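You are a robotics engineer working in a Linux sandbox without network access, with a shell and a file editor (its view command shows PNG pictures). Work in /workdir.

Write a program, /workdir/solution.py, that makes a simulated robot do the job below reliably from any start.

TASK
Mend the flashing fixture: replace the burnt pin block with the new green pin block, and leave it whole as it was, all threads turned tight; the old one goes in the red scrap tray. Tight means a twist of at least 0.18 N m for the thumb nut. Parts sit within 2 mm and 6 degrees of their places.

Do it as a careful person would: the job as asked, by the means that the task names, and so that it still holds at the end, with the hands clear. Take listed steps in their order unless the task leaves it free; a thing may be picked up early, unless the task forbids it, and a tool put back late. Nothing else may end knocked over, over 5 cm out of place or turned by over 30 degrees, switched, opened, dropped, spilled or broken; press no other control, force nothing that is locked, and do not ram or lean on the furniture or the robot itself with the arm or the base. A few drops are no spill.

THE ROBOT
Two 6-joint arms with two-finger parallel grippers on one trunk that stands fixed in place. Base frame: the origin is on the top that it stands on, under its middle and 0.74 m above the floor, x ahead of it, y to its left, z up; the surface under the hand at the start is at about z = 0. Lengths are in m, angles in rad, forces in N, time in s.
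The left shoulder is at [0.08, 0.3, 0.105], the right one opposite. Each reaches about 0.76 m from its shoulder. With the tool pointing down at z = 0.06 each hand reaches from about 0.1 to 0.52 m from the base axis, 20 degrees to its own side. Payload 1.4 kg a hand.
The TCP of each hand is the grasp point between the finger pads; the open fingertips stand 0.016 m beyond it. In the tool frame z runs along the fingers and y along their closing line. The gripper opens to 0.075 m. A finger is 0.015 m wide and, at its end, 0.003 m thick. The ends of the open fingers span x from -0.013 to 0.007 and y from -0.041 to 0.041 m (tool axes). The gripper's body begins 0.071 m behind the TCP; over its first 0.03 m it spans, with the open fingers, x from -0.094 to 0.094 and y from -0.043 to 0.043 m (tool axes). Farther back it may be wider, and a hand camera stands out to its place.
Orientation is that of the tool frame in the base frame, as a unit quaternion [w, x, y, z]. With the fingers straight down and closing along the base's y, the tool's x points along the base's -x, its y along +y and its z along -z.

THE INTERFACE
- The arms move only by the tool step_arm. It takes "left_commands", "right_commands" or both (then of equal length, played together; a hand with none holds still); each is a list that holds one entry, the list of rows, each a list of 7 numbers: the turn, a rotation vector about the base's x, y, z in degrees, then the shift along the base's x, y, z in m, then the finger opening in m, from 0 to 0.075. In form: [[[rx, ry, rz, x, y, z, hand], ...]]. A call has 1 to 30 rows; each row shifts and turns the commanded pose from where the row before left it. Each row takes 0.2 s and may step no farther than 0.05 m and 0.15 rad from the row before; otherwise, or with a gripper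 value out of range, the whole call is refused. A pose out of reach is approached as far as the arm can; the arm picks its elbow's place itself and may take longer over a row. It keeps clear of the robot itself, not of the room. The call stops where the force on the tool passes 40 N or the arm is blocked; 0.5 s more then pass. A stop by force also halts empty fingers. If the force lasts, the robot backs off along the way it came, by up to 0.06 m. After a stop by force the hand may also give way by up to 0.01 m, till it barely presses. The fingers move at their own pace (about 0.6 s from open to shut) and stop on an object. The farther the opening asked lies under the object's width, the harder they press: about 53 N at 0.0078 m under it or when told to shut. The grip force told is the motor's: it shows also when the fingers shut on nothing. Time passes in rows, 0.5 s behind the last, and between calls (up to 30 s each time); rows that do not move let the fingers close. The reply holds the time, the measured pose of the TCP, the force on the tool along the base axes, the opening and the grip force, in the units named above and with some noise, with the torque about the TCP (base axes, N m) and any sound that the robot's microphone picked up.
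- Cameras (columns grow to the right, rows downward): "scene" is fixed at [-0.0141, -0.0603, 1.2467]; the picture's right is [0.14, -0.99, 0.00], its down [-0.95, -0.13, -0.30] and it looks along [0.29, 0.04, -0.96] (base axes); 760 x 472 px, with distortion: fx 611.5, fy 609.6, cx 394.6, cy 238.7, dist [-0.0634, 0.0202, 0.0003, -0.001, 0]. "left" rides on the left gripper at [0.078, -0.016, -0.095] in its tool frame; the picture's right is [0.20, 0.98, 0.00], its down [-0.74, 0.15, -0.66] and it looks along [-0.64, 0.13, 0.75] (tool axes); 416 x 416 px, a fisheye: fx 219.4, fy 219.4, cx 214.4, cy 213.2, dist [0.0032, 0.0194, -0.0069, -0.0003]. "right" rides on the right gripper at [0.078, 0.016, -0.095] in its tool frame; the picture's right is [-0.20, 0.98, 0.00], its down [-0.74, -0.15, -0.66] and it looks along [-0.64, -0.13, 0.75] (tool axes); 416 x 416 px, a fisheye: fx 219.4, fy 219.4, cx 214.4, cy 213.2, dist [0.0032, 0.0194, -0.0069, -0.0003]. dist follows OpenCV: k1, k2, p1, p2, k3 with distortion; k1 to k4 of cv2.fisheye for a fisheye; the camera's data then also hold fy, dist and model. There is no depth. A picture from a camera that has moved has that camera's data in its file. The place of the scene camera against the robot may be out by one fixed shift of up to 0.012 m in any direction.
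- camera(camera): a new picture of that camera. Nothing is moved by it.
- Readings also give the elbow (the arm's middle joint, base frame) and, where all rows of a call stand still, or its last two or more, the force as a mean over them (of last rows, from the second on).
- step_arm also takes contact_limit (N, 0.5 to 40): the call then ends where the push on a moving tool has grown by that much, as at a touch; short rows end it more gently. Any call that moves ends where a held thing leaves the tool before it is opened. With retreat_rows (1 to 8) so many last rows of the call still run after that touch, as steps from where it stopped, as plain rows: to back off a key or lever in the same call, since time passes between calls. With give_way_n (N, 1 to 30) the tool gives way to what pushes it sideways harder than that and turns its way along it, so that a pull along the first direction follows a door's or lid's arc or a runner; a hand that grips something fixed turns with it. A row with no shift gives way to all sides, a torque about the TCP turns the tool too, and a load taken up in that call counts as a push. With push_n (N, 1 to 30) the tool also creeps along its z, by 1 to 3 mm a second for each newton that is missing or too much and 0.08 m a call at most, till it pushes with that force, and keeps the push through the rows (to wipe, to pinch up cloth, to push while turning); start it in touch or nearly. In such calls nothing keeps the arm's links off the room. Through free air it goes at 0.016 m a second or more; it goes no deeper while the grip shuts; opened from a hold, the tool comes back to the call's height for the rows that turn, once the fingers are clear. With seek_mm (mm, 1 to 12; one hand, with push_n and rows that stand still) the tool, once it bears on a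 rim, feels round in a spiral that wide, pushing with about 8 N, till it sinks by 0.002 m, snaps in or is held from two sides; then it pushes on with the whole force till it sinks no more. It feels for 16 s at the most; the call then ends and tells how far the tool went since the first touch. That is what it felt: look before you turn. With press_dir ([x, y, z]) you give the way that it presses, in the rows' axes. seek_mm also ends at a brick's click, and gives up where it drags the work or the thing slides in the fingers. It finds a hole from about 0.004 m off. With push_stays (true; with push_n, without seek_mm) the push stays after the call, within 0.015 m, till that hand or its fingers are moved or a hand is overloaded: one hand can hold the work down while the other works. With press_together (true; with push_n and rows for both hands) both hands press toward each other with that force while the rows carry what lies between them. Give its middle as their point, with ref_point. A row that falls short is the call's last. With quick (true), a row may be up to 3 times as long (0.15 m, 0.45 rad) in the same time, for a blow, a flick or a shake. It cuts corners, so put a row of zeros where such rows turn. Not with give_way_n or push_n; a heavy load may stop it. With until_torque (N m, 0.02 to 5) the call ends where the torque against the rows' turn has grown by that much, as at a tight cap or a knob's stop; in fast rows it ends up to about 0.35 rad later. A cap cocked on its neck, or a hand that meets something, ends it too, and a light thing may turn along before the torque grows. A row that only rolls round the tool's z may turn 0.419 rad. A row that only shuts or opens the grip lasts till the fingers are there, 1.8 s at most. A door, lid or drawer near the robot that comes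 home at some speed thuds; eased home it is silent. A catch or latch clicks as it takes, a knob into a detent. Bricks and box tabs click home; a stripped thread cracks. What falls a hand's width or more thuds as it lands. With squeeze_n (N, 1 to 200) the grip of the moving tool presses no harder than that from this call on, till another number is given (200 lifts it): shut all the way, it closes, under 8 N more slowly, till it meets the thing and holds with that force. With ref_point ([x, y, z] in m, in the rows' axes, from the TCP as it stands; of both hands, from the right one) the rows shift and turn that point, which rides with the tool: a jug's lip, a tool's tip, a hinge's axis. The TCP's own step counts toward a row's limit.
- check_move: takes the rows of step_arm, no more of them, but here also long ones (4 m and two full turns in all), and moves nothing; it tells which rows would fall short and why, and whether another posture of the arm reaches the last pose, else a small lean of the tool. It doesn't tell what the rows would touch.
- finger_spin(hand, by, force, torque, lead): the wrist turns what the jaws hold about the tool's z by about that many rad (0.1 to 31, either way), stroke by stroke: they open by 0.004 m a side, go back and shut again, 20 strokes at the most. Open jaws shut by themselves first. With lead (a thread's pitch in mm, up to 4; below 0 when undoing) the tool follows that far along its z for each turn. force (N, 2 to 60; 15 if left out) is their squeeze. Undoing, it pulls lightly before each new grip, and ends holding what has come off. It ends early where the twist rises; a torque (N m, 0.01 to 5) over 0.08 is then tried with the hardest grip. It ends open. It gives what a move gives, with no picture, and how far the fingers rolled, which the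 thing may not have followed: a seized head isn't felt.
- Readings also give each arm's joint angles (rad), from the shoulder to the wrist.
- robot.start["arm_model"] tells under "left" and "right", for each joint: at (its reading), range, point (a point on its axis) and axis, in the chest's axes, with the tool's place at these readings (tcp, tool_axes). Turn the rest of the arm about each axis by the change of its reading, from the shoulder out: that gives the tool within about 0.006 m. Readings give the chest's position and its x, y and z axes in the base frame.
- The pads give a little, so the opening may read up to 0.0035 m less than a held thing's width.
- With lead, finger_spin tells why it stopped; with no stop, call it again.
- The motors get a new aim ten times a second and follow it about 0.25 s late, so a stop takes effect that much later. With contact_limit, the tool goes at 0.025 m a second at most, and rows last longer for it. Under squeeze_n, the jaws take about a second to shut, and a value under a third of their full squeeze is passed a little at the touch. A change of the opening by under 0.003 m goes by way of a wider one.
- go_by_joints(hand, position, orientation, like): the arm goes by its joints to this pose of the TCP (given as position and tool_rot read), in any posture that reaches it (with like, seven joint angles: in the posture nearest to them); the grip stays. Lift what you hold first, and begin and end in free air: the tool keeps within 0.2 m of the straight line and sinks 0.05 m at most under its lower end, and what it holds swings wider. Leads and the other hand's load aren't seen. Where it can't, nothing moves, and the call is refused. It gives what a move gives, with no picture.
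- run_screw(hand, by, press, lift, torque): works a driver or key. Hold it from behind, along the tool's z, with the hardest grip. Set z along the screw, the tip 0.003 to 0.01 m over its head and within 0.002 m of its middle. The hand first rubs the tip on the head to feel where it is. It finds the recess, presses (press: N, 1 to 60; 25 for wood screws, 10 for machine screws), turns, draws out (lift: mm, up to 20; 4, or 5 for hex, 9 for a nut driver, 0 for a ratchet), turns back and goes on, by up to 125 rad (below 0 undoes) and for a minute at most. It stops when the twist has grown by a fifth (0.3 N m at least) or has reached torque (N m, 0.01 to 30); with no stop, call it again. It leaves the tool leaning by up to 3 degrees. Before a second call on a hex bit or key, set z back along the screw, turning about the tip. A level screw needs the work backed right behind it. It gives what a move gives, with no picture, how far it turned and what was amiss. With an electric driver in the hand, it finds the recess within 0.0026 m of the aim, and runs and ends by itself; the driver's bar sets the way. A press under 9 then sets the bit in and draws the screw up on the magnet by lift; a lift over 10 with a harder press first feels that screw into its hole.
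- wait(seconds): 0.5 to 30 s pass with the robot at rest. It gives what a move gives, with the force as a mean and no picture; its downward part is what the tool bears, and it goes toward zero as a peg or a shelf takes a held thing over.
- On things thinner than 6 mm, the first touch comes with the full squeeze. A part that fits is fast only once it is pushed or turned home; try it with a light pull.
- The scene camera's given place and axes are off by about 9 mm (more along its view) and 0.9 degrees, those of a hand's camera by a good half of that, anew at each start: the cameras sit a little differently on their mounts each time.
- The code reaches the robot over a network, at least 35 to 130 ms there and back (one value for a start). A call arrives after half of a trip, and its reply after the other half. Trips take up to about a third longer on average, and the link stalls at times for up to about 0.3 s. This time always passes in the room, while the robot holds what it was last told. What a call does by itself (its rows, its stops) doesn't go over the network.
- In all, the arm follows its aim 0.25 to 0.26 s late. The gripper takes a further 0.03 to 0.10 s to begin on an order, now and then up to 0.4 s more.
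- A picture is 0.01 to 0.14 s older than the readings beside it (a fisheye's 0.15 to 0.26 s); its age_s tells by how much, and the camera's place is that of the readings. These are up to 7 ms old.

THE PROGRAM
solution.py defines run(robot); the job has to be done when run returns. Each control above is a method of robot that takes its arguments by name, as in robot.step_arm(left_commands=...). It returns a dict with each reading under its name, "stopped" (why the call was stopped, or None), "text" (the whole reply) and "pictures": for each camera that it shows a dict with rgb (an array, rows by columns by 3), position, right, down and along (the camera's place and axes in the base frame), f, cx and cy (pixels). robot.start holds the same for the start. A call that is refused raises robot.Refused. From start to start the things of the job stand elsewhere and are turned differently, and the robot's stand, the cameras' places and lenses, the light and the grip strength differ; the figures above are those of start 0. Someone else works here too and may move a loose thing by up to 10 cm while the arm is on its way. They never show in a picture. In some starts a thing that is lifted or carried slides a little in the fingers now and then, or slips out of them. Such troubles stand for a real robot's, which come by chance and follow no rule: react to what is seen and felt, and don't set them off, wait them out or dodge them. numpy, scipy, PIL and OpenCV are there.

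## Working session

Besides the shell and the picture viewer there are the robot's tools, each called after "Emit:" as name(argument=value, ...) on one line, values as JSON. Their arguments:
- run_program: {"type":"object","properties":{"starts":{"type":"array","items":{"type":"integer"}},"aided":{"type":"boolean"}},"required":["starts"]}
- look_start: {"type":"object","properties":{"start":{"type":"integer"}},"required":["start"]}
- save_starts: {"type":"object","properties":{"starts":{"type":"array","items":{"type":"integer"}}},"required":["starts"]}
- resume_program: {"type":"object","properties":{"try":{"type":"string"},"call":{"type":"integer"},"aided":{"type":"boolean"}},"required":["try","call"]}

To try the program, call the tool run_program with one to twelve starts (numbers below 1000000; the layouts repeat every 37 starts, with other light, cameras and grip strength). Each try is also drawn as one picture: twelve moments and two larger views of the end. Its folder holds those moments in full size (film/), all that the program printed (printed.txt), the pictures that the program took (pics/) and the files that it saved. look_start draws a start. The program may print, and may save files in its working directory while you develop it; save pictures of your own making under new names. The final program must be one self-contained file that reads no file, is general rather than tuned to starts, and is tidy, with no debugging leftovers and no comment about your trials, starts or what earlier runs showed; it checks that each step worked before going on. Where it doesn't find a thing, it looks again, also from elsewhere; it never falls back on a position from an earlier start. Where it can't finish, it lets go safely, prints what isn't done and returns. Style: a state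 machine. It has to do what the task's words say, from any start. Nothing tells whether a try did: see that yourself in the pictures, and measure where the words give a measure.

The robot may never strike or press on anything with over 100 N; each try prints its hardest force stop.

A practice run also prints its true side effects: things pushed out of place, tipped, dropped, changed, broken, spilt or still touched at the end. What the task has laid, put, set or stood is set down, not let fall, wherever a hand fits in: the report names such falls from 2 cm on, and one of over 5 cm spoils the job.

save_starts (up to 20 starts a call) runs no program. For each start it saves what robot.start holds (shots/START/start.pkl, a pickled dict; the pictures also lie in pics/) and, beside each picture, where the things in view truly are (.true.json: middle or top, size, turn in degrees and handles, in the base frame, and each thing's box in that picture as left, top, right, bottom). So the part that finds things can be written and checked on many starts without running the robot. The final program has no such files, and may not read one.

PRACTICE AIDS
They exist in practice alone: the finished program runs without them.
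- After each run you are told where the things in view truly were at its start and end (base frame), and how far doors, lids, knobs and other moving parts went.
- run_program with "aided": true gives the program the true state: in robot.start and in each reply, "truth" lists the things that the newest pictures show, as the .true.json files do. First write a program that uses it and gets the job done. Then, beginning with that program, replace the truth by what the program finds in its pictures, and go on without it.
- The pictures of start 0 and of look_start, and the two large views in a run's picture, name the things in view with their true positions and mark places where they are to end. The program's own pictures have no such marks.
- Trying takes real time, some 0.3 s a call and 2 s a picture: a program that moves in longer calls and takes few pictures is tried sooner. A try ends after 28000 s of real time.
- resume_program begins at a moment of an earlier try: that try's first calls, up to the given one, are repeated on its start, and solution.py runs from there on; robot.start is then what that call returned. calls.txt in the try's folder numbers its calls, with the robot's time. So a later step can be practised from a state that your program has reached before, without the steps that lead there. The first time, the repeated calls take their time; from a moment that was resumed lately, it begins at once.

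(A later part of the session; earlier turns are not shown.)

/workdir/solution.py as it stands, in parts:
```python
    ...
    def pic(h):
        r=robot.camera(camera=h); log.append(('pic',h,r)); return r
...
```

View /workdir/v/a.png

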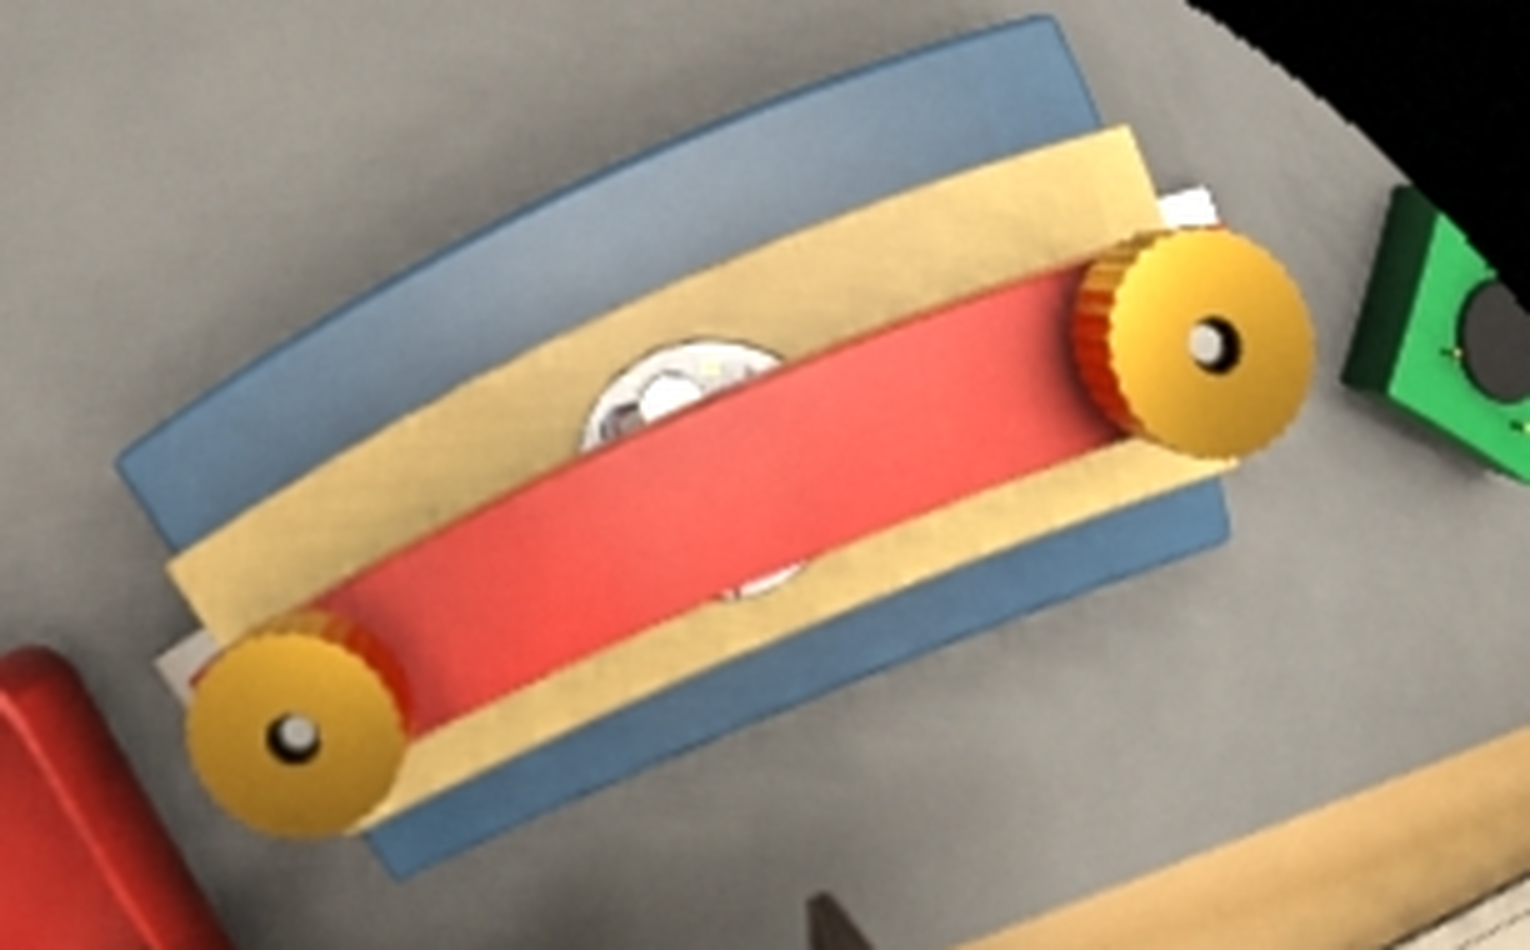

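View /workdir/v/b.png

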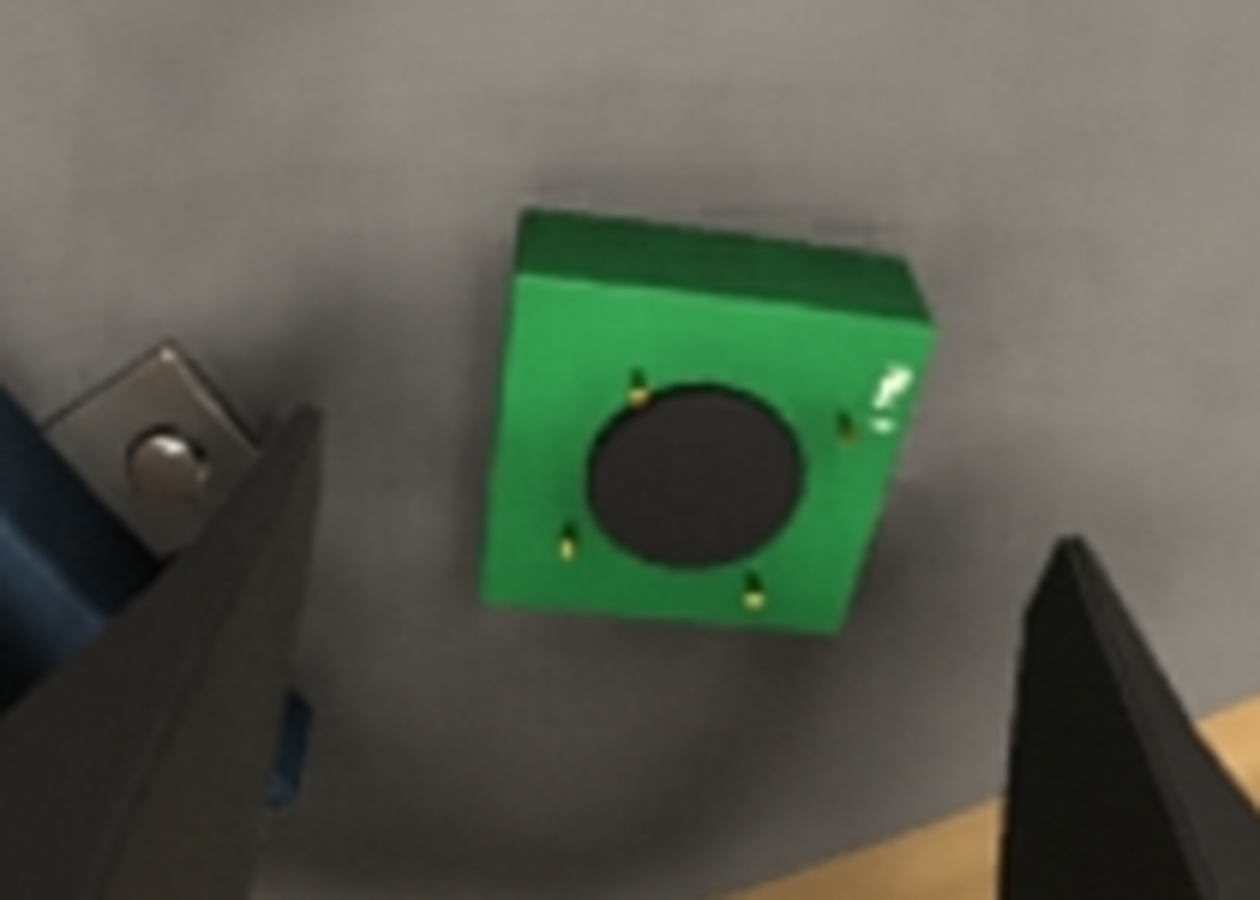

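View /workdir/v/c.png

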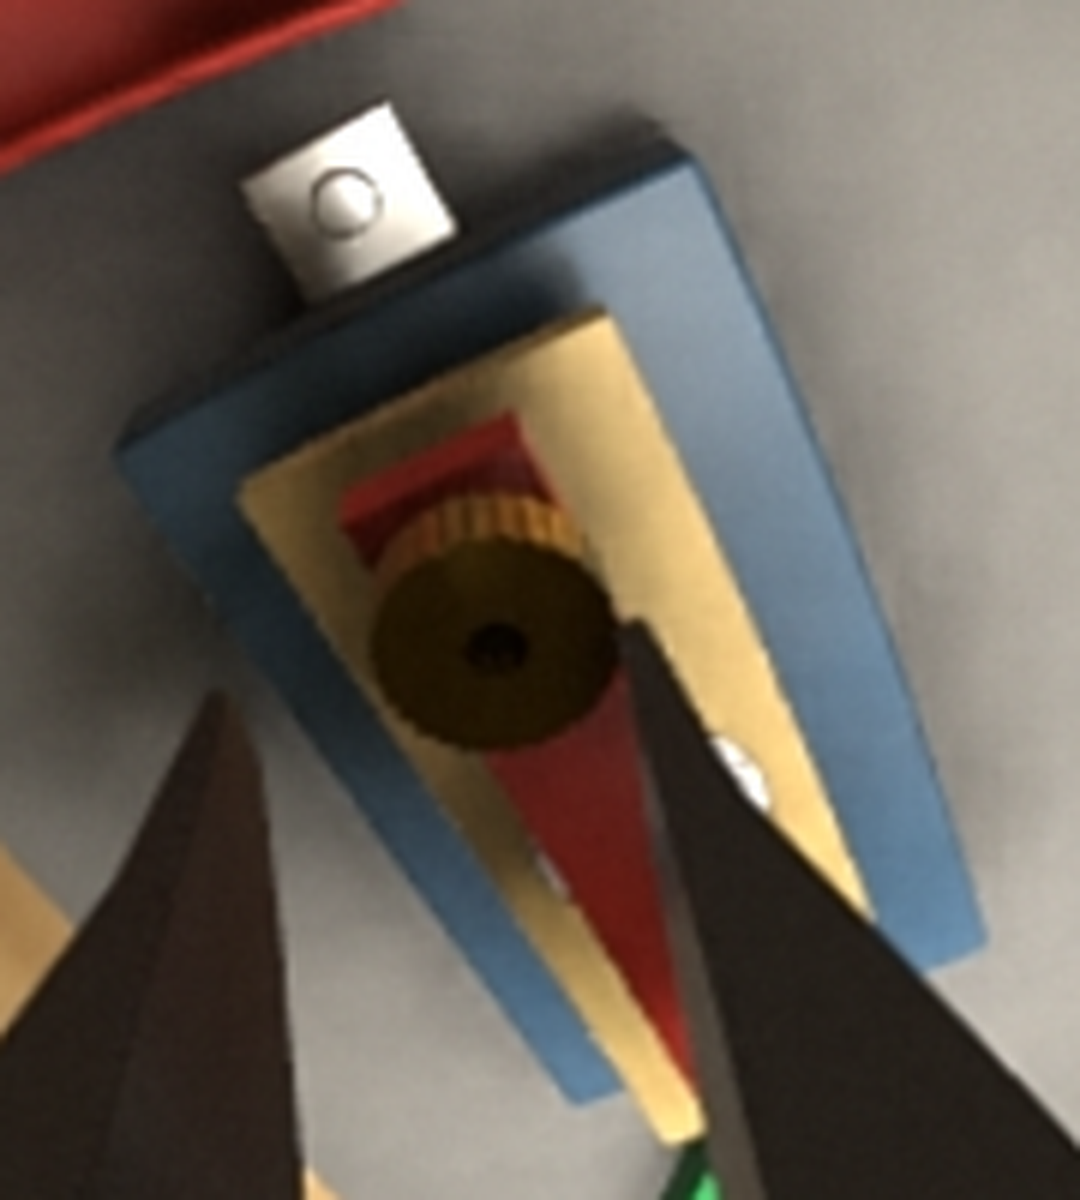

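View /workdir/v/d.png

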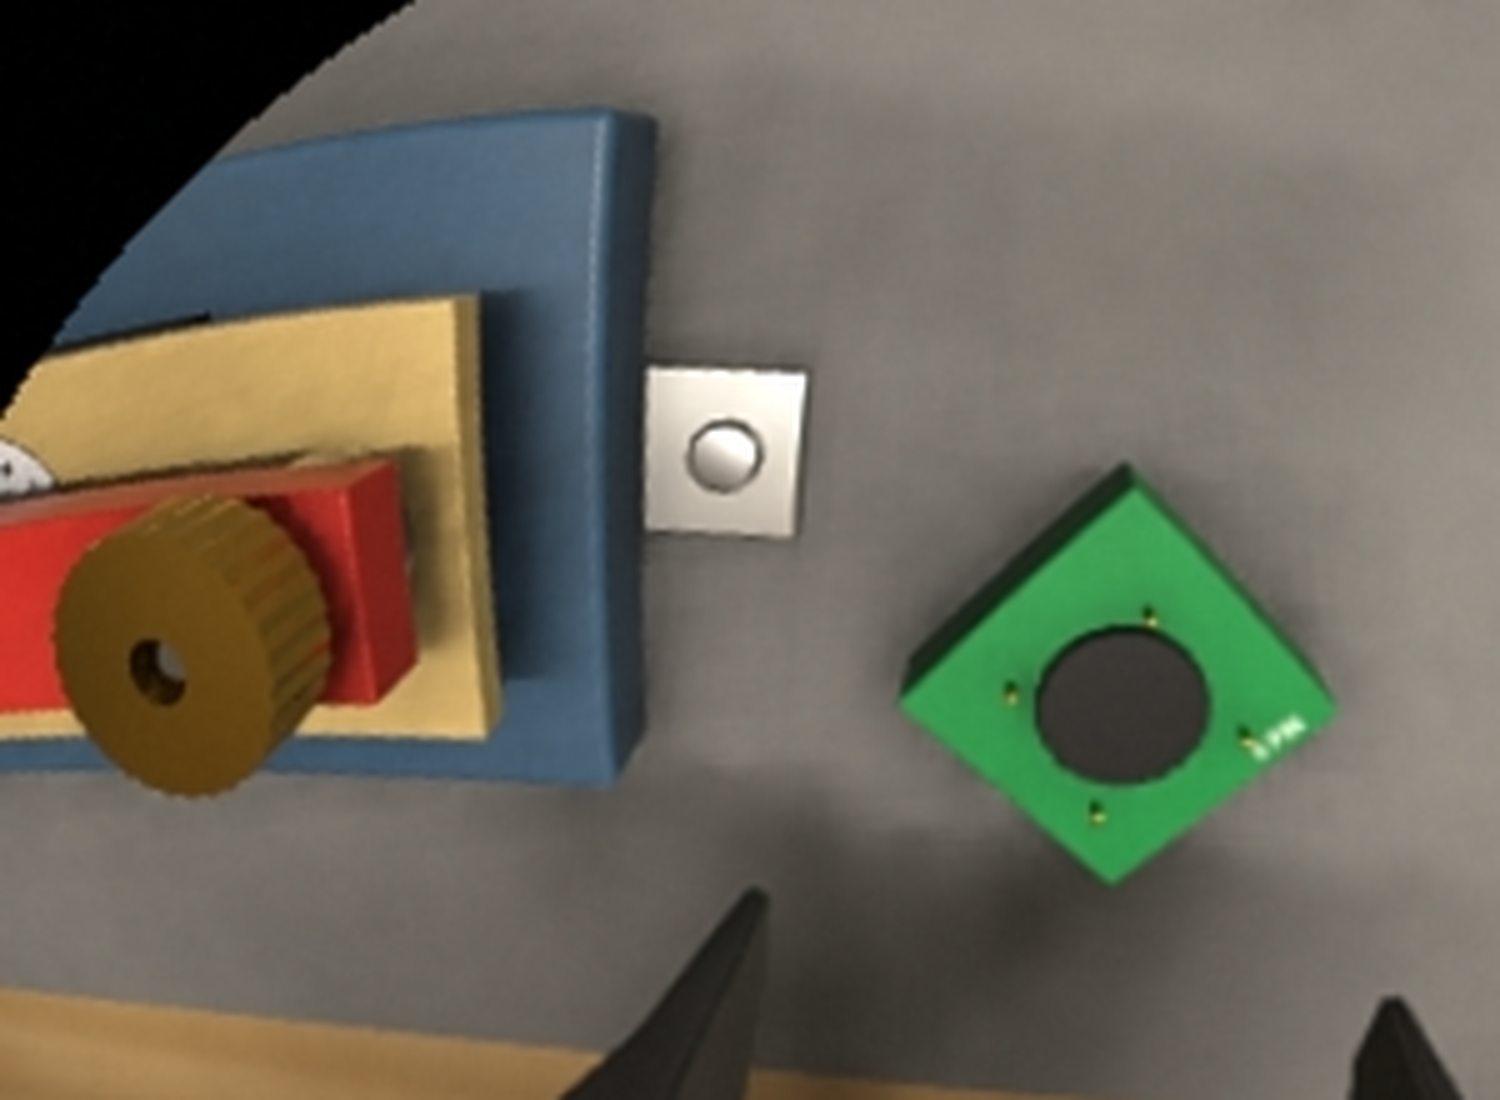

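```bash
mkdir -p /workdir/dev; cd /workdir/dev; cat > core.py <<'E'
import numpy as np, cv2
from scipy.spatial.transform import Rotation
from scipy.ndimage import map_coordinates

def rot(v): return Rotation.from_rotvec(v).as_matrix()
def rotvec(R): return Rotation.from_matrix(R).as_rotvec()
def rot_z(deg): return rot([0,0,np.radians(deg)])
def pose(p=(0,0,0),R=None):
    T=np.eye(4); T[:3,3]=p
    if R is not None: T[:3,:3]=R
    return T
def inv(T): return pose(-T[:3,:3].T@T[:3,3],T[:3,:3].T)
def apply(T,P): return np.asarray(P)@T[:3,:3].T+T[:3,3]
def quat(q): return Rotation.from_quat([q[1],q[2],q[3],q[0]]).as_matrix()
def unit(v): return v/np.linalg.norm(v,axis=-1,keepdims=True)
DOWN=np.diag([-1.,1,-1])

class View:
    def __init__(s,pic):
        s.rgb=np.asarray(pic['rgb']); s.h,s.w=s.rgb.shape[:2]
        s.f=np.array([pic['f'],pic.get('fy',pic['f'])]); s.c=np.array([pic['cx'],pic['cy']])
        s.dist=np.array(pic.get('dist',np.zeros(5)),float); s.fisheye=pic.get('model')=='fisheye'
        R=np.column_stack([pic['right'],pic['down'],pic['along']]); u,_,vt=np.linalg.svd(R)
        s.told=pose(pic['position'],u@vt)
    def project(s,P):
        P=np.asarray(P,float); x,y,z=P[...,0],P[...,1],P[...,2]; k=s.dist
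        if s.fisheye:
            r=np.hypot(x,y)+1e-12; t=np.arctan2(r,z); q=t*t
            g=t*(1+q*(k[0]+q*(k[1]+q*(k[2]+q*k[3]))))/r
            return np.stack([x*g,y*g],-1)*s.f+s.c
        x=x/z;y=y/z;q=x*x+y*y; g=1+q*(k[0]+q*(k[1]+q*k[4]))
        return np.stack([x*g+2*k[2]*x*y+k[3]*(q+2*x*x),y*g+k[2]*(q+2*y*y)+2*k[3]*x*y],-1)*s.f+s.c
    def rays(s,uv):
        d=(np.asarray(uv,float)-s.c)/s.f; k=s.dist
        if s.fisheye:
            r=np.linalg.norm(d,axis=-1)+1e-12; t=r.copy()
            for _ in range(8):
                q=t*t; t=r/(1+q*(k[0]+q*(k[1]+q*(k[2]+q*k[3]))))
            return np.concatenate([d*(np.sin(t)/r)[...,None],np.cos(t)[...,None]],-1)
        e=d.copy(); one=np.ones(d.shape[:-1]+(1,))
        for _ in range(8): e=e+d-(s.project(np.concatenate([e,one],-1))-s.c)/s.f
        return unit(np.concatenate([e,one],-1))
E
cat > t1.py <<'E'
from core import *
import pickle
from scipy.optimize import least_squares
np.set_printoptions(precision=4,suppress=True,linewidth=200)
log=pickle.load(open('../runs/003_start0/log.pkl','rb'))
pics=[]
for e in log:
    if e[0]=='move': last=e[-1]
    else:
        h=e[1]
        if h!='scene': pics.append((h,e[2]['pictures'][h],last))
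print(len(pics), e[2].keys())
# hand-picked points
def C(x0,y0,s,pts): return {k:np.array([x0+(u+.5)/s-.5,y0+(v+.5)/s-.5]) for k,(u,v) in pts.items()}
obs={6:C(110,0,5,{'b--':(115,460),'b-+':(1053,12),'b++':(1232,538),'b+-':(400,884),'p--':(165,565),'p-+':(1130,123),'p++':(1238,467),'n-':(294,735),'n+':(1213,346)}),
     2:C(140,80,6,{'b+-':(113,455),'b--':(698,163),'b-+':(989,943),'b++':(575,1108),'p+-':(237,490),'p--':(611,315),'p++':(668,1147),'n-':(496,650),'r+-':(338,522)}),
     9:C(0,0,5,{'b-+':(606,108),'b++':(610,787),'p-+':(455,297),'p++':(487,741),'n+':(158,671),'r-+':(347,492),'r++':(372,704)})}
F=np.array([.35,-.01,0])
def pt(k,g):
    sg=lambda c:1 if c=='+' else -1
    if k[0]=='n': return F+[0,.056*sg(k[1]),.073]
    d={'b':g,'p':(.025,.072,.04),'r':(.011,.07,.059)}[k[0]]
    return F+[d[0]*sg(k[1]),d[1]*sg(k[2]),d[2]]
def res(x):
    o=[]
    for j,(i,ob) in enumerate(obs.items()):
        v=View(pics[i][1]); T=pose(v.told[:3,3]+x[6*j:6*j+3],rot(x[6*j+3:6*j+6])@v.told[:3,:3])
        for k,uv in ob.items(): o.append(v.project(apply(inv(T),pt(k,x[-3:])))-uv)
    return np.concatenate(o)
r=least_squares(res,np.r_[np.zeros(18),.045,.08,.018],x_scale=.01)
print(r.fun.round(1)); print(r.x[-3:])
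for j,i in enumerate(obs): print(i,r.x[6*j:6*j+3]*1000,np.degrees(r.x[6*j+3:6*j+6]))
E
python3 t1.py
```

```text
11 dict_keys(['stopped', 'text', 'taken', 'truth', 'pictures'])
[ 0.1 -0.1 -0.3  0.2  0.1  0.5 -0.2 -0.6  0.1 -0.1 -0.3  0.1  0.1 -0.2  0.   0.6  0.3 -0.3  0.1  0.3  0.3 -0.5 -0.1  0.8 -0.  -0.1  0.1  1.  -0.1 -0.6 -0.3 -0.6 -0.  -0.6  0.1  0.4  0.3  0.2 -0.2
 -0.  -0.2  0.4 -0.  -0.5 -0.3  0.  -0.5 -0.7  0.9  0.6]
[0.0443 0.0788 0.0182]
6 [ 6.9297 -3.6926  1.0013] [-1.9853  3.7992 -0.1119]
2 [ 5.6669 -8.5195  2.2934] [-2.9199  3.1747  0.1044]
9 [ -6.3209  -3.2202 -11.9497] [ 2.213  -3.7998 -2.1456]
```

```bash
cd /workdir/dev; cat >> core.py <<'E'

class Chain:
    """Kinematics of one arm, in the base frame."""
    def __init__(s,start,hand):
        m=start['arm_model'][hand]
        chest=pose(start['chest position'],np.array(start['chest axes']).T)
        s.used=[i for i,a in enumerate(m['axis']) if np.linalg.norm(a)>.5]
        s.at=np.array(m['at'])[s.used]; s.range=np.array(m['range'])[s.used]
        s.point=apply(chest,np.array(m['point'])[s.used]); s.axis=unit(np.array(m['axis'])[s.used]@chest[:3,:3].T)
        u,_,vt=np.linalg.svd(np.array(m['tool_axes']).T)
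        s.tool=chest@pose(m['tcp'],u@vt)
    def forward(s,q):
        T=np.eye(4); axes=[];points=[]
        for p,a,R in zip(s.point,s.axis,rot(s.axis*(q-s.at)[:,None])):
            axes.append(T[:3,:3]@a); points.append(apply(T,p))
            T=T@pose(p-R@p,R)
        T=T@s.tool; axes=np.array(axes)
        return T,np.vstack([np.cross(axes,T[:3,3]-np.array(points)).T,axes.T])
    def solve(s,T,q=None):
        if q is None:
            q=s.at.copy(); d=T[:2,3]-s.point[0,:2]; az=np.arctan2(d[1],d[0])
            q[0]=az*s.axis[0,2]
            yaw=np.arctan2(-T[1,0],-T[0,0]); q[5]=((yaw-az+np.pi)%(2*np.pi)-np.pi)*np.sign(s.axis[5,2])
        for _ in range(40):
            A,J=s.forward(q); e=np.r_[T[:3,3]-A[:3,3],rotvec(T[:3,:3]@A[:3,:3].T)]
            if np.abs(e).max()<1e-5: return q
            d=np.linalg.solve(J.T@J+1e-6*np.eye(6),J.T@e); q=q+d*min(1,.4/np.abs(d).max())
        return None
    def slack(s,T):
        q=s.solve(T)
        return -9 if q is None else min((q-s.range[:,0]).min(),(s.range[:,1]-q).min())
E
cat > t2.py <<'E'
from core import *
import pickle
np.set_printoptions(precision=4,suppress=True,linewidth=200)
st=pickle.load(open('../shots/0/start.pkl','rb'))
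ch={h:Chain(st,h) for h in('left','right')}
log=pickle.load(open('../runs/003_start0/log.pkl','rb'))
for e in log:
    if e[0]=='move':
        h=e[1];r=e[-1]; q=np.array(r[h+'_joint angles'])[ch[h].used]; T,_=ch[h].forward(q)
        print(h,(T[:3,3]-r[h+'_position'])*1000,np.degrees(rotvec(T[:3,:3]@quat(r[h+'_tool_rot']).T)))
for fx,fy in[(.3,.04),(.35,.04),(.3,-.01),(.35,-.01),(.3,-.06),(.35,-.06)]:
    print('fixture',fx,fy)
    for h,sg in(('left',-1),('right',1)):
        for dy in(.056,0,-.056):
            print('  ',h,dy,[ (yaw*sg,round(np.degrees(ch[h].slack(pose([fx,fy+dy,.1],rot_z(yaw*sg)@DOWN))))) for yaw in(-60,-30,0,30,60,90,120,150)])
E
python3 t2.py
```

```text
right [-0.0702  0.3972 -0.1826] [-0.0953  0.0282  0.038 ]
right [0.0167 0.6033 0.3794] [ 0.0902 -0.155   0.0615]
right [ 0.2065 -0.0346  0.1702] [ 0.0247  0.0816 -0.0981]
right [-0.0507  0.3435 -0.1381] [ 0.0604  0.0009 -0.0302]
right [-0.0665  0.2185  0.0616] [0.0603 0.0003 0.0159]
right [-0.3948  0.225   0.0815] [-0.0607  0.0447  0.0373]
right [0.11   0.0204 0.4304] [0.0394 0.0023 0.0426]
right [ 0.1062 -0.0859 -0.4566] [-0.0436 -0.0607  0.0586]
left [ 0.0249  0.3085 -0.0717] [-0.0692  0.0314 -0.0077]
left [ 0.2084 -0.0054  0.0307] [-0.0322 -0.1126 -0.0052]
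left [-0.0669  0.2866  0.0528] [-0.019  -0.09   -0.0302]
fixture 0.3 0.04
   left 0.056 [(60, 18), (30, 17), (0, 16), (-30, 15), (-60, 15), (-90, 16), (-120, 17), (-150, 16)]
   left 0 [(60, 16), (30, 14), (0, 13), (-30, 11), (-60, 11), (-90, 12), (-120, 14), (-150, 16)]
   left -0.056 [(60, 11), (30, 10), (0, 7), (-30, 5), (-60, 4), (-90, 6), (-120, 9), (-150, 12)]
   right 0.056 [(-60, 3), (-30, -3), (0, -516), (30, -516), (60, -516), (90, -516), (120, -516), (150, -3)]
   right 0 [(-60, 9), (-30, 8), (0, 4), (30, 0), (60, -1), (90, 1), (120, 5), (150, 9)]
   right -0.056 [(-60, 15), (-30, 13), (0, 11), (30, 9), (60, 9), (90, 10), (120, 12), (150, 14)]
fixture 0.35 0.04
   left 0.056 [(60, 15), (30, 14), (0, 12), (-30, 11), (-60, 11), (-90, 13), (-120, 15), (-150, 10)]
   left 0 [(60, 13), (30, 10), (0, 7), (-30, 6), (-60, 6), (-90, 8), (-120, 11), (-150, 13)]
   left -0.056 [(60, 8), (30, 4), (0, -1), (-30, -6), (-60, -6), (-90, -2), (-120, 3), (-150, 8)]
   right 0.056 [(-60, -8), (-30, -516), (0, -516), (30, -516), (60, -516), (90, -516), (120, -516), (150, -516)]
   right 0 [(-60, 5), (-30, 0), (0, -10), (30, -516), (60, -516), (90, -516), (120, -2), (150, 4)]
   right -0.056 [(-60, 11), (-30, 8), (0, 5), (30, 2), (60, 2), (90, 5), (120, 8), (150, 11)]
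fixture 0.3 -0.01
   left 0.056 [(60, 16), (30, 15), (0, 13), (-30, 12), (-60, 12), (-90, 13), (-120, 14), (-150, 16)]
   left 0 [(60, 12), (30, 11), (0, 8), (-30, 6), (-60, 5), (-90, 7), (-120, 9), (-150, 12)]
   left -0.056 [(60, 7), (30, 4), (0, -2), (-30, -11), (-60, -516), (-90, -8), (-120, -1), (-150, 5)]
   right 0.056 [(-60, 8), (-30, 7), (0, 2), (30, -2), (60, -3), (90, 0), (120, 4), (150, 8)]
   right 0 [(-60, 14), (-30, 12), (0, 10), (30, 8), (60, 8), (90, 9), (120, 12), (150, 14)]
   right -0.056 [(-60, 17), (-30, 16), (0, 14), (30, 13), (60, 13), (90, 14), (120, 16), (150, 17)]
fixture 0.35 -0.01
   left 0.056 [(60, 13), (30, 11), (0, 8), (-30, 6), (-60, 7), (-90, 9), (-120, 11), (-150, 14)]
   left 0 [(60, 9), (30, 5), (0, 0), (-30, -4), (-60, -4), (-90, 0), (-120, 4), (-150, 8)]
   left -0.056 [(60, 1), (30, -9), (0, -516), (-30, -516), (-60, -516), (-90, -516), (-120, -516), (-150, -2)]
   right 0.056 [(-60, 5), (-30, -2), (0, -516), (30, -516), (60, -516), (90, -516), (120, -4), (150, 3)]
   right 0 [(-60, 11), (-30, 7), (0, 4), (30, 1), (60, 1), (90, 4), (120, 7), (150, 11)]
   right -0.056 [(-60, 14), (-30, 12), (0, 10), (30, 9), (60, 9), (90, 11), (120, 13), (150, 13)]
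fixture 0.3 -0.06
   left 0.056 [(60, 13), (30, 11), (0, 9), (-30, 6), (-60, 6), (-90, 7), (-120, 10), (-150, 13)]
   left 0 [(60, 7), (30, 5), (0, -1), (-30, -7), (-60, -10), (-90, -5), (-120, 1), (-150, 6)]
   left -0.056 [(60, -1), (30, -516), (0, -516), (-30, -516), (-60, -516), (-90, -516), (-120, -516), (-150, -516)]
   right 0.056 [(-60, 13), (-30, 12), (0, 9), (30, 8), (60, 7), (90, 9), (120, 11), (150, 13)]
   right 0 [(-60, 17), (-30, 15), (0, 14), (30, 13), (60, 13), (90, 14), (120, 15), (150, 17)]
   right -0.056 [(-60, 18), (-30, 17), (0, 16), (30, 16), (60, 16), (90, 17), (120, 18), (150, 14)]
fixture 0.35 -0.06
   left 0.056 [(60, 9), (30, 6), (0, 1), (-30, -2), (-60, -2), (-90, 1), (-120, 5), (-150, 9)]
   left 0 [(60, 2), (30, -6), (0, -516), (-30, -516), (-60, -516), (-90, -516), (-120, -516), (-150, 0)]
   left -0.056 [(60, -516), (30, -516), (0, -516), (-30, -516), (-60, -516), (-90, -516), (-120, -516), (-150, -516)]
   right 0.056 [(-60, 10), (-30, 7), (0, 3), (30, 0), (60, 0), (90, 3), (120, 7), (150, 10)]
   right 0 [(-60, 14), (-30, 12), (0, 9), (30, 8), (60, 8), (90, 10), (120, 12), (150, 14)]
   right -0.056 [(-60, 16), (-30, 14), (0, 13), (30, 12), (60, 13), (90, 14), (120, 16), (150, 7)]
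```

```bash
cd /workdir/dev; cat > rob.py <<'E'
from core import *
import pickle
np.set_printoptions(precision=4,suppress=True,linewidth=200)
class Rob:
    def __init__(s,robot):
        s.robot=robot; s.r=robot.start; s.log=[('start',robot.start)]
        s.g={h:robot.start[h+'_opening'] for h in('left','right')}
    def call(s,name,**k):
        r=getattr(s.robot,name)(**k); s.log.append((name,k,r))
        if 'left_position' in r: s.r=r
        return r
    def T(s,h): return pose(s.r[h+'_position'],quat(s.r[h+'_tool_rot']))
    def rows(s,h,rows,**k):
        return s.call('step_arm',**{h+'_commands':[[list(map(float,x)) for x in rows]]},**k)
    def rel(s,h,d,rv=(0,0,0),g=None,hold=2,n=None,**k):
        if g is not None: s.g[h]=g
        g=min(.075,s.g[h]); d=np.array(d,float); rv=np.array(rv,float)
        n=n or int(max(1,np.ceil(np.linalg.norm(d)/0.03),np.ceil(np.linalg.norm(rv)/0.13)))
        return s.rows(h,[[*np.degrees(rv/n),*(d/n),g]]*n+[[0,0,0,0,0,0,g]]*hold,**k)
    def to(s,h,p,R,g=None,**k):
        T=s.T(h); r=s.rel(h,np.array(p)-T[:3,3],rotvec(R@T[:3,:3].T),g,**k)
        T=s.T(h); print(h,'to',np.array(p),'err',((T[:3,3]-p)*1000).round(1),np.degrees(rotvec(T[:3,:3]@R.T)).round(1),r[h+'_wrist_force'],r['stopped'],'SHORT' if 'out of reach' in r['text'] else '')
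        return r
    def pic(s,c): return s.call('camera',camera=c)
    def save(s): pickle.dump(s.log,open('log.pkl','wb'))
    def truth(s,name):
        for e in s.log[::-1]:
            t=[x for x in e[-1].get('truth',{}).get('things',[]) if x['name']==name and 'centre' in x] if isinstance(e[-1].get('truth'),dict) else [x for x in e[-1].get('truth',[]) if x['name']==name and 'centre' in x]
            if t: return t
E
cat > ../solution.py <<'E'
import sys; sys.path.insert(0,'/workdir/dev')
from rob import *
def run(robot):
    b=Rob(robot)
    try: go(b)
    finally: b.save()
def go(b):
    F=np.array(b.truth('nest plate')[0]['centre'])*[1,1,0]
    for h,sg in(('right',1),('left',-1)):
        ch=Chain(b.robot.start,h)
        def V(p,yaw,tilt=0,g=None):
            d=np.array(p)[:2]-ch.point[0,:2]; ax=unit(np.array([d[1],-d[0],0]))
            for t in range(tilt,40,3):
                R=rot(ax*np.radians(t))@rot_z(yaw*sg)@DOWN
                if ch.slack(pose(p,R))>.04: break
            b.to(h,p,R,g); b.pic(h)
        home=b.T(h)
        V(F+[0.03,-0.06*sg,.125],0); V(F+[0.03,0,.125],0); V(F+[0.04,0,.12],30); V(F+[0.02,0.03*sg,.12],60); V(F+[0,0.04*sg,.12],90)
        V(F+[-0.03,0.03*sg,.12],125);V(F+[-0.05,0.0,.12],150); V(F+[0,0.0,.12],90,15); V(F+[0.0,-0.056*sg,.115],90); V(F+[0.0,-0.056*sg,.115],45);V(F+[0.0,-0.056*sg,.115],0);V(F+[0.0,-0.056*sg,.115],-45)
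        V(F+[0.0,-0.056*sg,.115],0);V(F+[0.03,0,.125],0)
        if h=='right':
            for ax in range(3):
                for st in [1]*5+[-1]*8+[1]*3:
                    d=np.zeros(3); d[ax]=st*.001; r=b.rel(h,d,hold=1); print(ax,st,r[h+'_position'],r[h+'_joint angles'],r[h+'_wrist_force'])
                    b.pic(h)
        b.to(h,F+[-0.1,-0.15*sg,.12],rot_z(60*sg)@DOWN); b.to(h,F+[-0.1,-0.15*sg,.04],rot(np.radians([0,0,0]))@rot_z(60*sg)@DOWN) if 0 else None
        for g in(.075,.05,.025,0):
            b.rel(h,[0,0,0],g=g,hold=4); b.pic(h)
        b.to(h,home[:3,3],home[:3,:3],.075)
E
```

```text
(no output)
```

Emit:
run_program(starts=[1,2], aided=true)

```text
start 1: the program ran to its end; ended at 133 s after 172 calls; force stops 0; side effects: none; picture: runs/004_start1/film.png
truly, at the start (base frame, m): green pin block middle [0.343, 0.194, 0.009], turned -99.0 degrees; nest plate middle [0.3, 0.04, 0.037], turned -90.0 degrees; reference board middle [0.3, 0.04, 0.041], turned -90.0 degrees; red bridge middle [0.3, 0.04, 0.05], turned -90.0 degrees; thumb nut middle [0.3, 0.096, 0.066], turned -90.0 degrees; thumb nut middle [0.3, -0.016, 0.066], turned -90.0 degrees; red scrap tray top [0.32, -0.156, 0.004], turned -59.0 degrees; white plug middle [0.351, 0.295, 0.005], turned -90.0 degrees; white plug middle [0.351, 0.341, 0.005], turned -90.0 degrees; blue plug middle [0.348, 0.395, 0.005], turned -90.0 degrees; blue plug middle [0.347, 0.441, 0.005], turned -90.0 degrees; red scrap tray middle [0.32, -0.156, 0.014], turned -59.0 degrees; docked watch head middle [0.469, 0.47, 0.051], turned -20.0 degrees; white lead middle [0.229, 0.318, 0.002]; red plug middle [0.348, 0.495, 0.005], turned -90.0 degrees; blue lead middle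 [0.229, 0.418, 0.002]
truly, at the end (base frame, m): green pin block middle [0.343, 0.194, 0.009], turned -99.0 degrees; nest plate middle [0.3, 0.04, 0.037], turned -90.0 degrees; reference board middle [0.3, 0.04, 0.041], turned -90.0 degrees; red bridge middle [0.3, 0.04, 0.05], turned -90.0 degrees; thumb nut middle [0.3, 0.096, 0.066], turned -90.0 degrees; thumb nut middle [0.3, -0.016, 0.066], turned -90.0 degrees; red scrap tray top [0.32, -0.156, 0.004], turned -59.0 degrees; white plug middle [0.351, 0.295, 0.005], turned -90.0 degrees; white plug middle [0.351, 0.341, 0.005], turned -90.0 degrees; blue plug middle [0.348, 0.395, 0.005], turned -90.0 degrees; blue plug middle [0.347, 0.441, 0.005], turned -90.0 degrees; red scrap tray middle [0.32, -0.156, 0.014], turned -59.0 degrees; white lead middle [0.229, 0.318, 0.002]; blue lead middle [0.229, 0.418, 0.002]; fixture leaflet middle [0.541, -0.092, 0.133], turned -98.0 degrees; docked watch head middle [0.469, 0.562, 0.051], turned -20.0 degrees
394, 0.1288] [0.824, 0.733, 0.0, 0.799, 1.513, 1.564, 0.812] [0.4, 0.3, 0.3]
2 -1 [0.3285, 0.039, 0.1273] [0.824, 0.733, 0.0, 0.806, 1.511, 1.564, 0.812] [1.8, 1.2, 1.1]
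2 -1 [0.3279, 0.0383, 0.1235] [0.824, 0.731, 0.0, 0.824, 1.503, 1.564, 0.812] [1.3, 0.9, 0.7]
2 -1 [0.3284, 0.0388, 0.1235] [0.824, 0.731, 0.0, 0.826, 1.497, 1.564, 0.812] [1.6, 1.7, 1.3]
2 -1 [0.3284, 0.0388, 0.1235] [0.824, 0.731, 0.0, 0.826, 1.497, 1.564, 0.812] [1.9, 1.2, 0.7]
2 -1 [0.3283, 0.0394, 0.1221] [0.826, 0.73, 0.0, 0.833, 1.492, 1.564, 0.812] [2.9, 1.9, 1.6]
2 -1 [0.3282, 0.0392, 0.1203] [0.826, 0.73, 0.0, 0.84, 1.487, 1.564, 0.812] [2.8, 2.5, 1.0]
2 1 [0.3281, 0.0393, 0.1204] [0.826, 0.73, 0.0, 0.84, 1.485, 1.564, 0.812] [2.1, 1.4, 0.8]
2 1 [0.3288, 0.0394, 0.1209] [0.824, 0.73, 0.0, 0.838, 1.487, 1.564, 0.812] [1.6, 1.5, -0.8]
2 1 [0.3289, 0.0396, 0.1213] [0.824, 0.73, 0.0, 0.836, 1.487, 1.564, 0.812] [0.4, -0.6, -1.7]
right to [ 0.2  -0.11  0.12] err [-0.2 -0.2  2.5] [ 0.3  0.7 -0.5] [1.1, 1.3, 0.5] None 
right to [ 0.3999 -0.2971  0.1306] err [ 0.9 -0.1  1.2] [-0.4 -0.6  0.9] [-2.9, 0.4, -0.9] None 
left to [0.33  0.1   0.125] err [-2.   1.9 -0.5] [-0.3  0.1 -0.3] [-1.6, 1.2, -1.3] None 
left to [0.33  0.04  0.125] err [ 2.5 -3.1  0.4] [-0.5 -0.2 -0.1] [-1.8, 2.1, -0.9] None 
left to [0.34 0.04 0.12] err [-2.1  1.7  0.9] [0.7 0.1 1.2] [1.0, -0.7, 0.1] None 
left to [0.32 0.01 0.12] err [ 2.8 -1.1  0.1] [-0.3 -0.6  0.1] [0.5, 0.2, 0.6] None 
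left to [0.3  0.   0.12] err [ 0.1  0.3 -1.8] [ 0.3  0.2 -0. ] [1.9, -1.0, 0.2] None 
left to [0.27 0.01 0.12] err [-2.2  2.2 -0.1] [0.6 0.3 0. ] [1.3, -2.4, 0.8] None 
left to [0.25 0.04 0.12] err [ 0.7 -0.3  0.4] [-0.1  0.3 -0.2] [0.8, 0.0, -0.9] None 
left to [0.3  0.04 0.12] err [-1.9 -0.6  0.9] [ 0.2  0.1 -1.3] [-0.5, 2.3, -1.0] None 
left to [0.3   0.096 0.115] err [ 2.7 -2.1  0.6] [-0.2 -1.5  1.1] [-1.0, 1.5, -0.7] None 
left to [0.3   0.096 0.115] err [ 1.   0.7 -0.6] [-0.2  0.2 -1.2] [-1.6, 2.0, -1.2] None 
left to [0.3   0.096 0.115] err [-1.4  1.6 -1. ] [-0.1  0.5 -0.1] [1.7, -2.3, 0.2] None 
left to [0.3   0.096 0.115] err [-2.4 -1.3  0.8] [0.1 0.1 0. ] [1.4, -1.3, 0.0] None 
left to [0.3   0.096 0.115] err [3.5 0.  0.4] [-0.8 -0.7  1.4] [-1.4, 0.9, -0.6] None 
left to [0.33  0.04  0.125] err [-0.3  0.5  1. ] [-0.3 -0.1 -0.9] [-1.9, 1.3, -0.8] None 
left to [0.2  0.19 0.12] err [-1.2 -1.7 -1.8] [ 0.5 -0.   1. ] [2.0, -1.5, 1.1] None 
left to [0.3999 0.2964 0.1303] err [1.1 1.5 1.2] [ 1.  -0.6 -1.3] [-2.2, -0.3, -1.4] None

start 2: the program ran to its end; ended at 134 s after 172 calls; force stops 0; side effects: none; picture: runs/004_start2/film.png
truly, at the start (base frame, m): green pin block middle [0.399, 0.057, 0.009], turned -17.0 degrees; nest plate middle [0.3, -0.01, 0.037], turned -90.0 degrees; reference board middle [0.3, -0.01, 0.041], turned -90.0 degrees; red bridge middle [0.3, -0.01, 0.05], turned -90.0 degrees; thumb nut middle [0.3, 0.046, 0.066], turned -90.0 degrees; thumb nut middle [0.3, -0.066, 0.066], turned -90.0 degrees; burnt pin block middle [0.3, -0.01, 0.027], turned -90.0 degrees; red scrap tray top [0.211, -0.201, 0.004], turned -88.0 degrees; white plug middle [0.351, 0.291, 0.005], turned -90.0 degrees; blue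 plug middle [0.348, 0.345, 0.005], turned -90.0 degrees; white plug middle [0.351, 0.245, 0.005], turned -90.0 degrees; docked watch head middle [0.469, 0.42, 0.051], turned -20.0 degrees; blue plug middle [0.347, 0.391, 0.005], turned -90.0 degrees; red plug middle [0.348, 0.445, 0.005], turned -90.0 degrees; white lead middle [0.229, 0.268, 0.002]; blue lead middle [0.229, 0.368, 0.002]
truly, at the end (base frame, m): green pin block middle [0.399, 0.057, 0.009], turned -17.0 degrees; nest plate middle [0.3, -0.01, 0.037], turned -90.0 degrees; reference board middle [0.3, -0.01, 0.041], turned -90.0 degrees; red bridge middle [0.3, -0.01, 0.05], turned -90.0 degrees; thumb nut middle [0.3, 0.046, 0.066], turned -90.0 degrees; thumb nut middle [0.3, -0.066, 0.066], turned -90.0 degrees; burnt pin block middle [0.3, -0.01, 0.027], turned -90.0 degrees; red scrap tray top [0.211, -0.201, 0.004], turned -88.0 degrees; white plug middle [0.351, 0.291, 0.005], turned -90.0 degrees; blue plug middle [0.348, 0.345, 0.005], turned -90.0 degrees; white plug middle [0.351, 0.245, 0.005], turned -90.0 degrees; docked watch head middle [0.469, 0.42, 0.051], turned -20.0 degrees; blue plug middle [0.347, 0.391, 0.005], turned -90.0 degrees; white lead middle [0.229, 0.268, 0.002]; blue lead middle [0.229, 0.368, 0.002]; red scrap tray middle [0.211, -0.201, 0.014], turned -88.0 degrees
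, 0.583, 0.0, 1.045, 1.457, 1.566, 0.73] [0.3, 0.4, -0.2]
2 -1 [0.3291, -0.0104, 0.129] [0.745, 0.585, 0.0, 1.045, 1.457, 1.566, 0.73] [-0.4, 0.2, 0.9]
2 -1 [0.328, -0.0112, 0.1276] [0.745, 0.583, 0.0, 1.052, 1.456, 1.566, 0.73] [0.0, 0.7, 0.6]
2 -1 [0.3278, -0.0114, 0.127] [0.745, 0.583, 0.0, 1.056, 1.454, 1.566, 0.73] [0.9, 0.3, 1.1]
2 -1 [0.3283, -0.0114, 0.1258] [0.745, 0.583, 0.0, 1.061, 1.449, 1.566, 0.73] [-0.9, 0.2, 0.7]
2 -1 [0.3278, -0.0115, 0.1249] [0.745, 0.583, 0.0, 1.066, 1.447, 1.566, 0.73] [1.2, 0.8, 0.7]
2 -1 [0.3275, -0.0113, 0.1231] [0.747, 0.581, 0.0, 1.073, 1.442, 1.566, 0.73] [0.7, 0.6, 0.1]
2 1 [0.3276, -0.0112, 0.123] [0.747, 0.583, 0.0, 1.073, 1.44, 1.566, 0.73] [0.4, 0.6, 0.5]
2 1 [0.3276, -0.0113, 0.1231] [0.747, 0.581, 0.0, 1.075, 1.44, 1.566, 0.73] [0.9, 1.6, 0.2]
2 1 [0.3278, -0.0112, 0.1233] [0.747, 0.583, 0.0, 1.073, 1.44, 1.566, 0.73] [-1.8, -0.8, -0.3]
right to [ 0.2  -0.16  0.12] err [0.9 3.3 3. ] [ 0.3 -0.1 -1. ] [0.3, 0.7, 0.5] None 
right to [ 0.3974 -0.2964  0.1318] err [ 0.6 -4.4 -0.5] [-0.8 -0.5  0.9] [-2.7, -0.3, -1.6] None 
left to [0.33  0.05  0.125] err [-1.  -1.1  2.7] [-0.7 -0.2 -0.5] [-2.1, 1.0, -1.7] None 
left to [ 0.33  -0.01   0.125] err [2.3 0.5 0.5] [-0.1  0.1 -0.1] [-0.5, 1.4, 1.1] None 
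left to [ 0.34 -0.01  0.12] err [-3.9  1.2 -2. ] [0.7 0.3 1.1] [-0.9, 2.9, -0.7] None 
left to [ 0.32 -0.04  0.12] err [ 0.1  0.3 -1.4] [ 0.2 -0.1  0.2] [1.6, -2.9, 0.7] None 
left to [ 0.3  -0.05  0.12] err [ 3.8 -1.5  1.9] [-1.1 -0.6 -0.1] [-0.3, 1.1, -0.1] None 
left to [ 0.27 -0.04  0.12] err [-1.7 -1.  -3. ] [0.3 0.2 0.2] [0.9, -2.8, -0.1] None 
left to [ 0.25 -0.01  0.12] err [-2.1  3.6  0. ] [0.9 0.3 0. ] [0.6, 0.1, -0.2] None 
left to [ 0.3  -0.01  0.12] err [ 0.1 -1.2  0.5] [ 0.3 -0.4 -1.2] [0.9, -0.2, -0.3] None 
left to [0.3   0.046 0.115] err [ 3.3 -0.5  1.4] [-0.2 -1.1  1. ] [-0.9, 1.2, -0.2] None 
left to [0.3   0.046 0.115] err [ 0.4 -0.1  0.3] [-0.3 -0.2 -1. ] [-1.7, 0.1, 0.2] None 
left to [0.3   0.046 0.115] err [-3.   1.4 -1.6] [ 0.3  0.8 -0.2] [1.7, -2.4, 0.3] None 
left to [0.3   0.046 0.115] err [-1.3 -1.4  1.2] [-0.3 -0.2  0.2] [-0.5, 0.1, 0.2] None 
left to [0.3   0.046 0.115] err [ 2.2 -1.2  0.6] [-0.9 -0.6  1.3] [-0.4, 0.2, 0.4] None 
left to [ 0.33  -0.01   0.125] err [1.6 0.1 1.8] [-0.  0. -1.] [-3.7, 2.8, -2.2] None 
left to [0.2  0.14 0.12] err [-4.   0.8 -1.8] [0.4 0.4 1.3] [1.0, -2.1, 0.6] None 
left to [0.4001 0.2963 0.1281] err [ 2.2  1.2 -1.3] [ 0.6 -0.7 -0.9] [-2.5, 0.5, -2.3] None
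```

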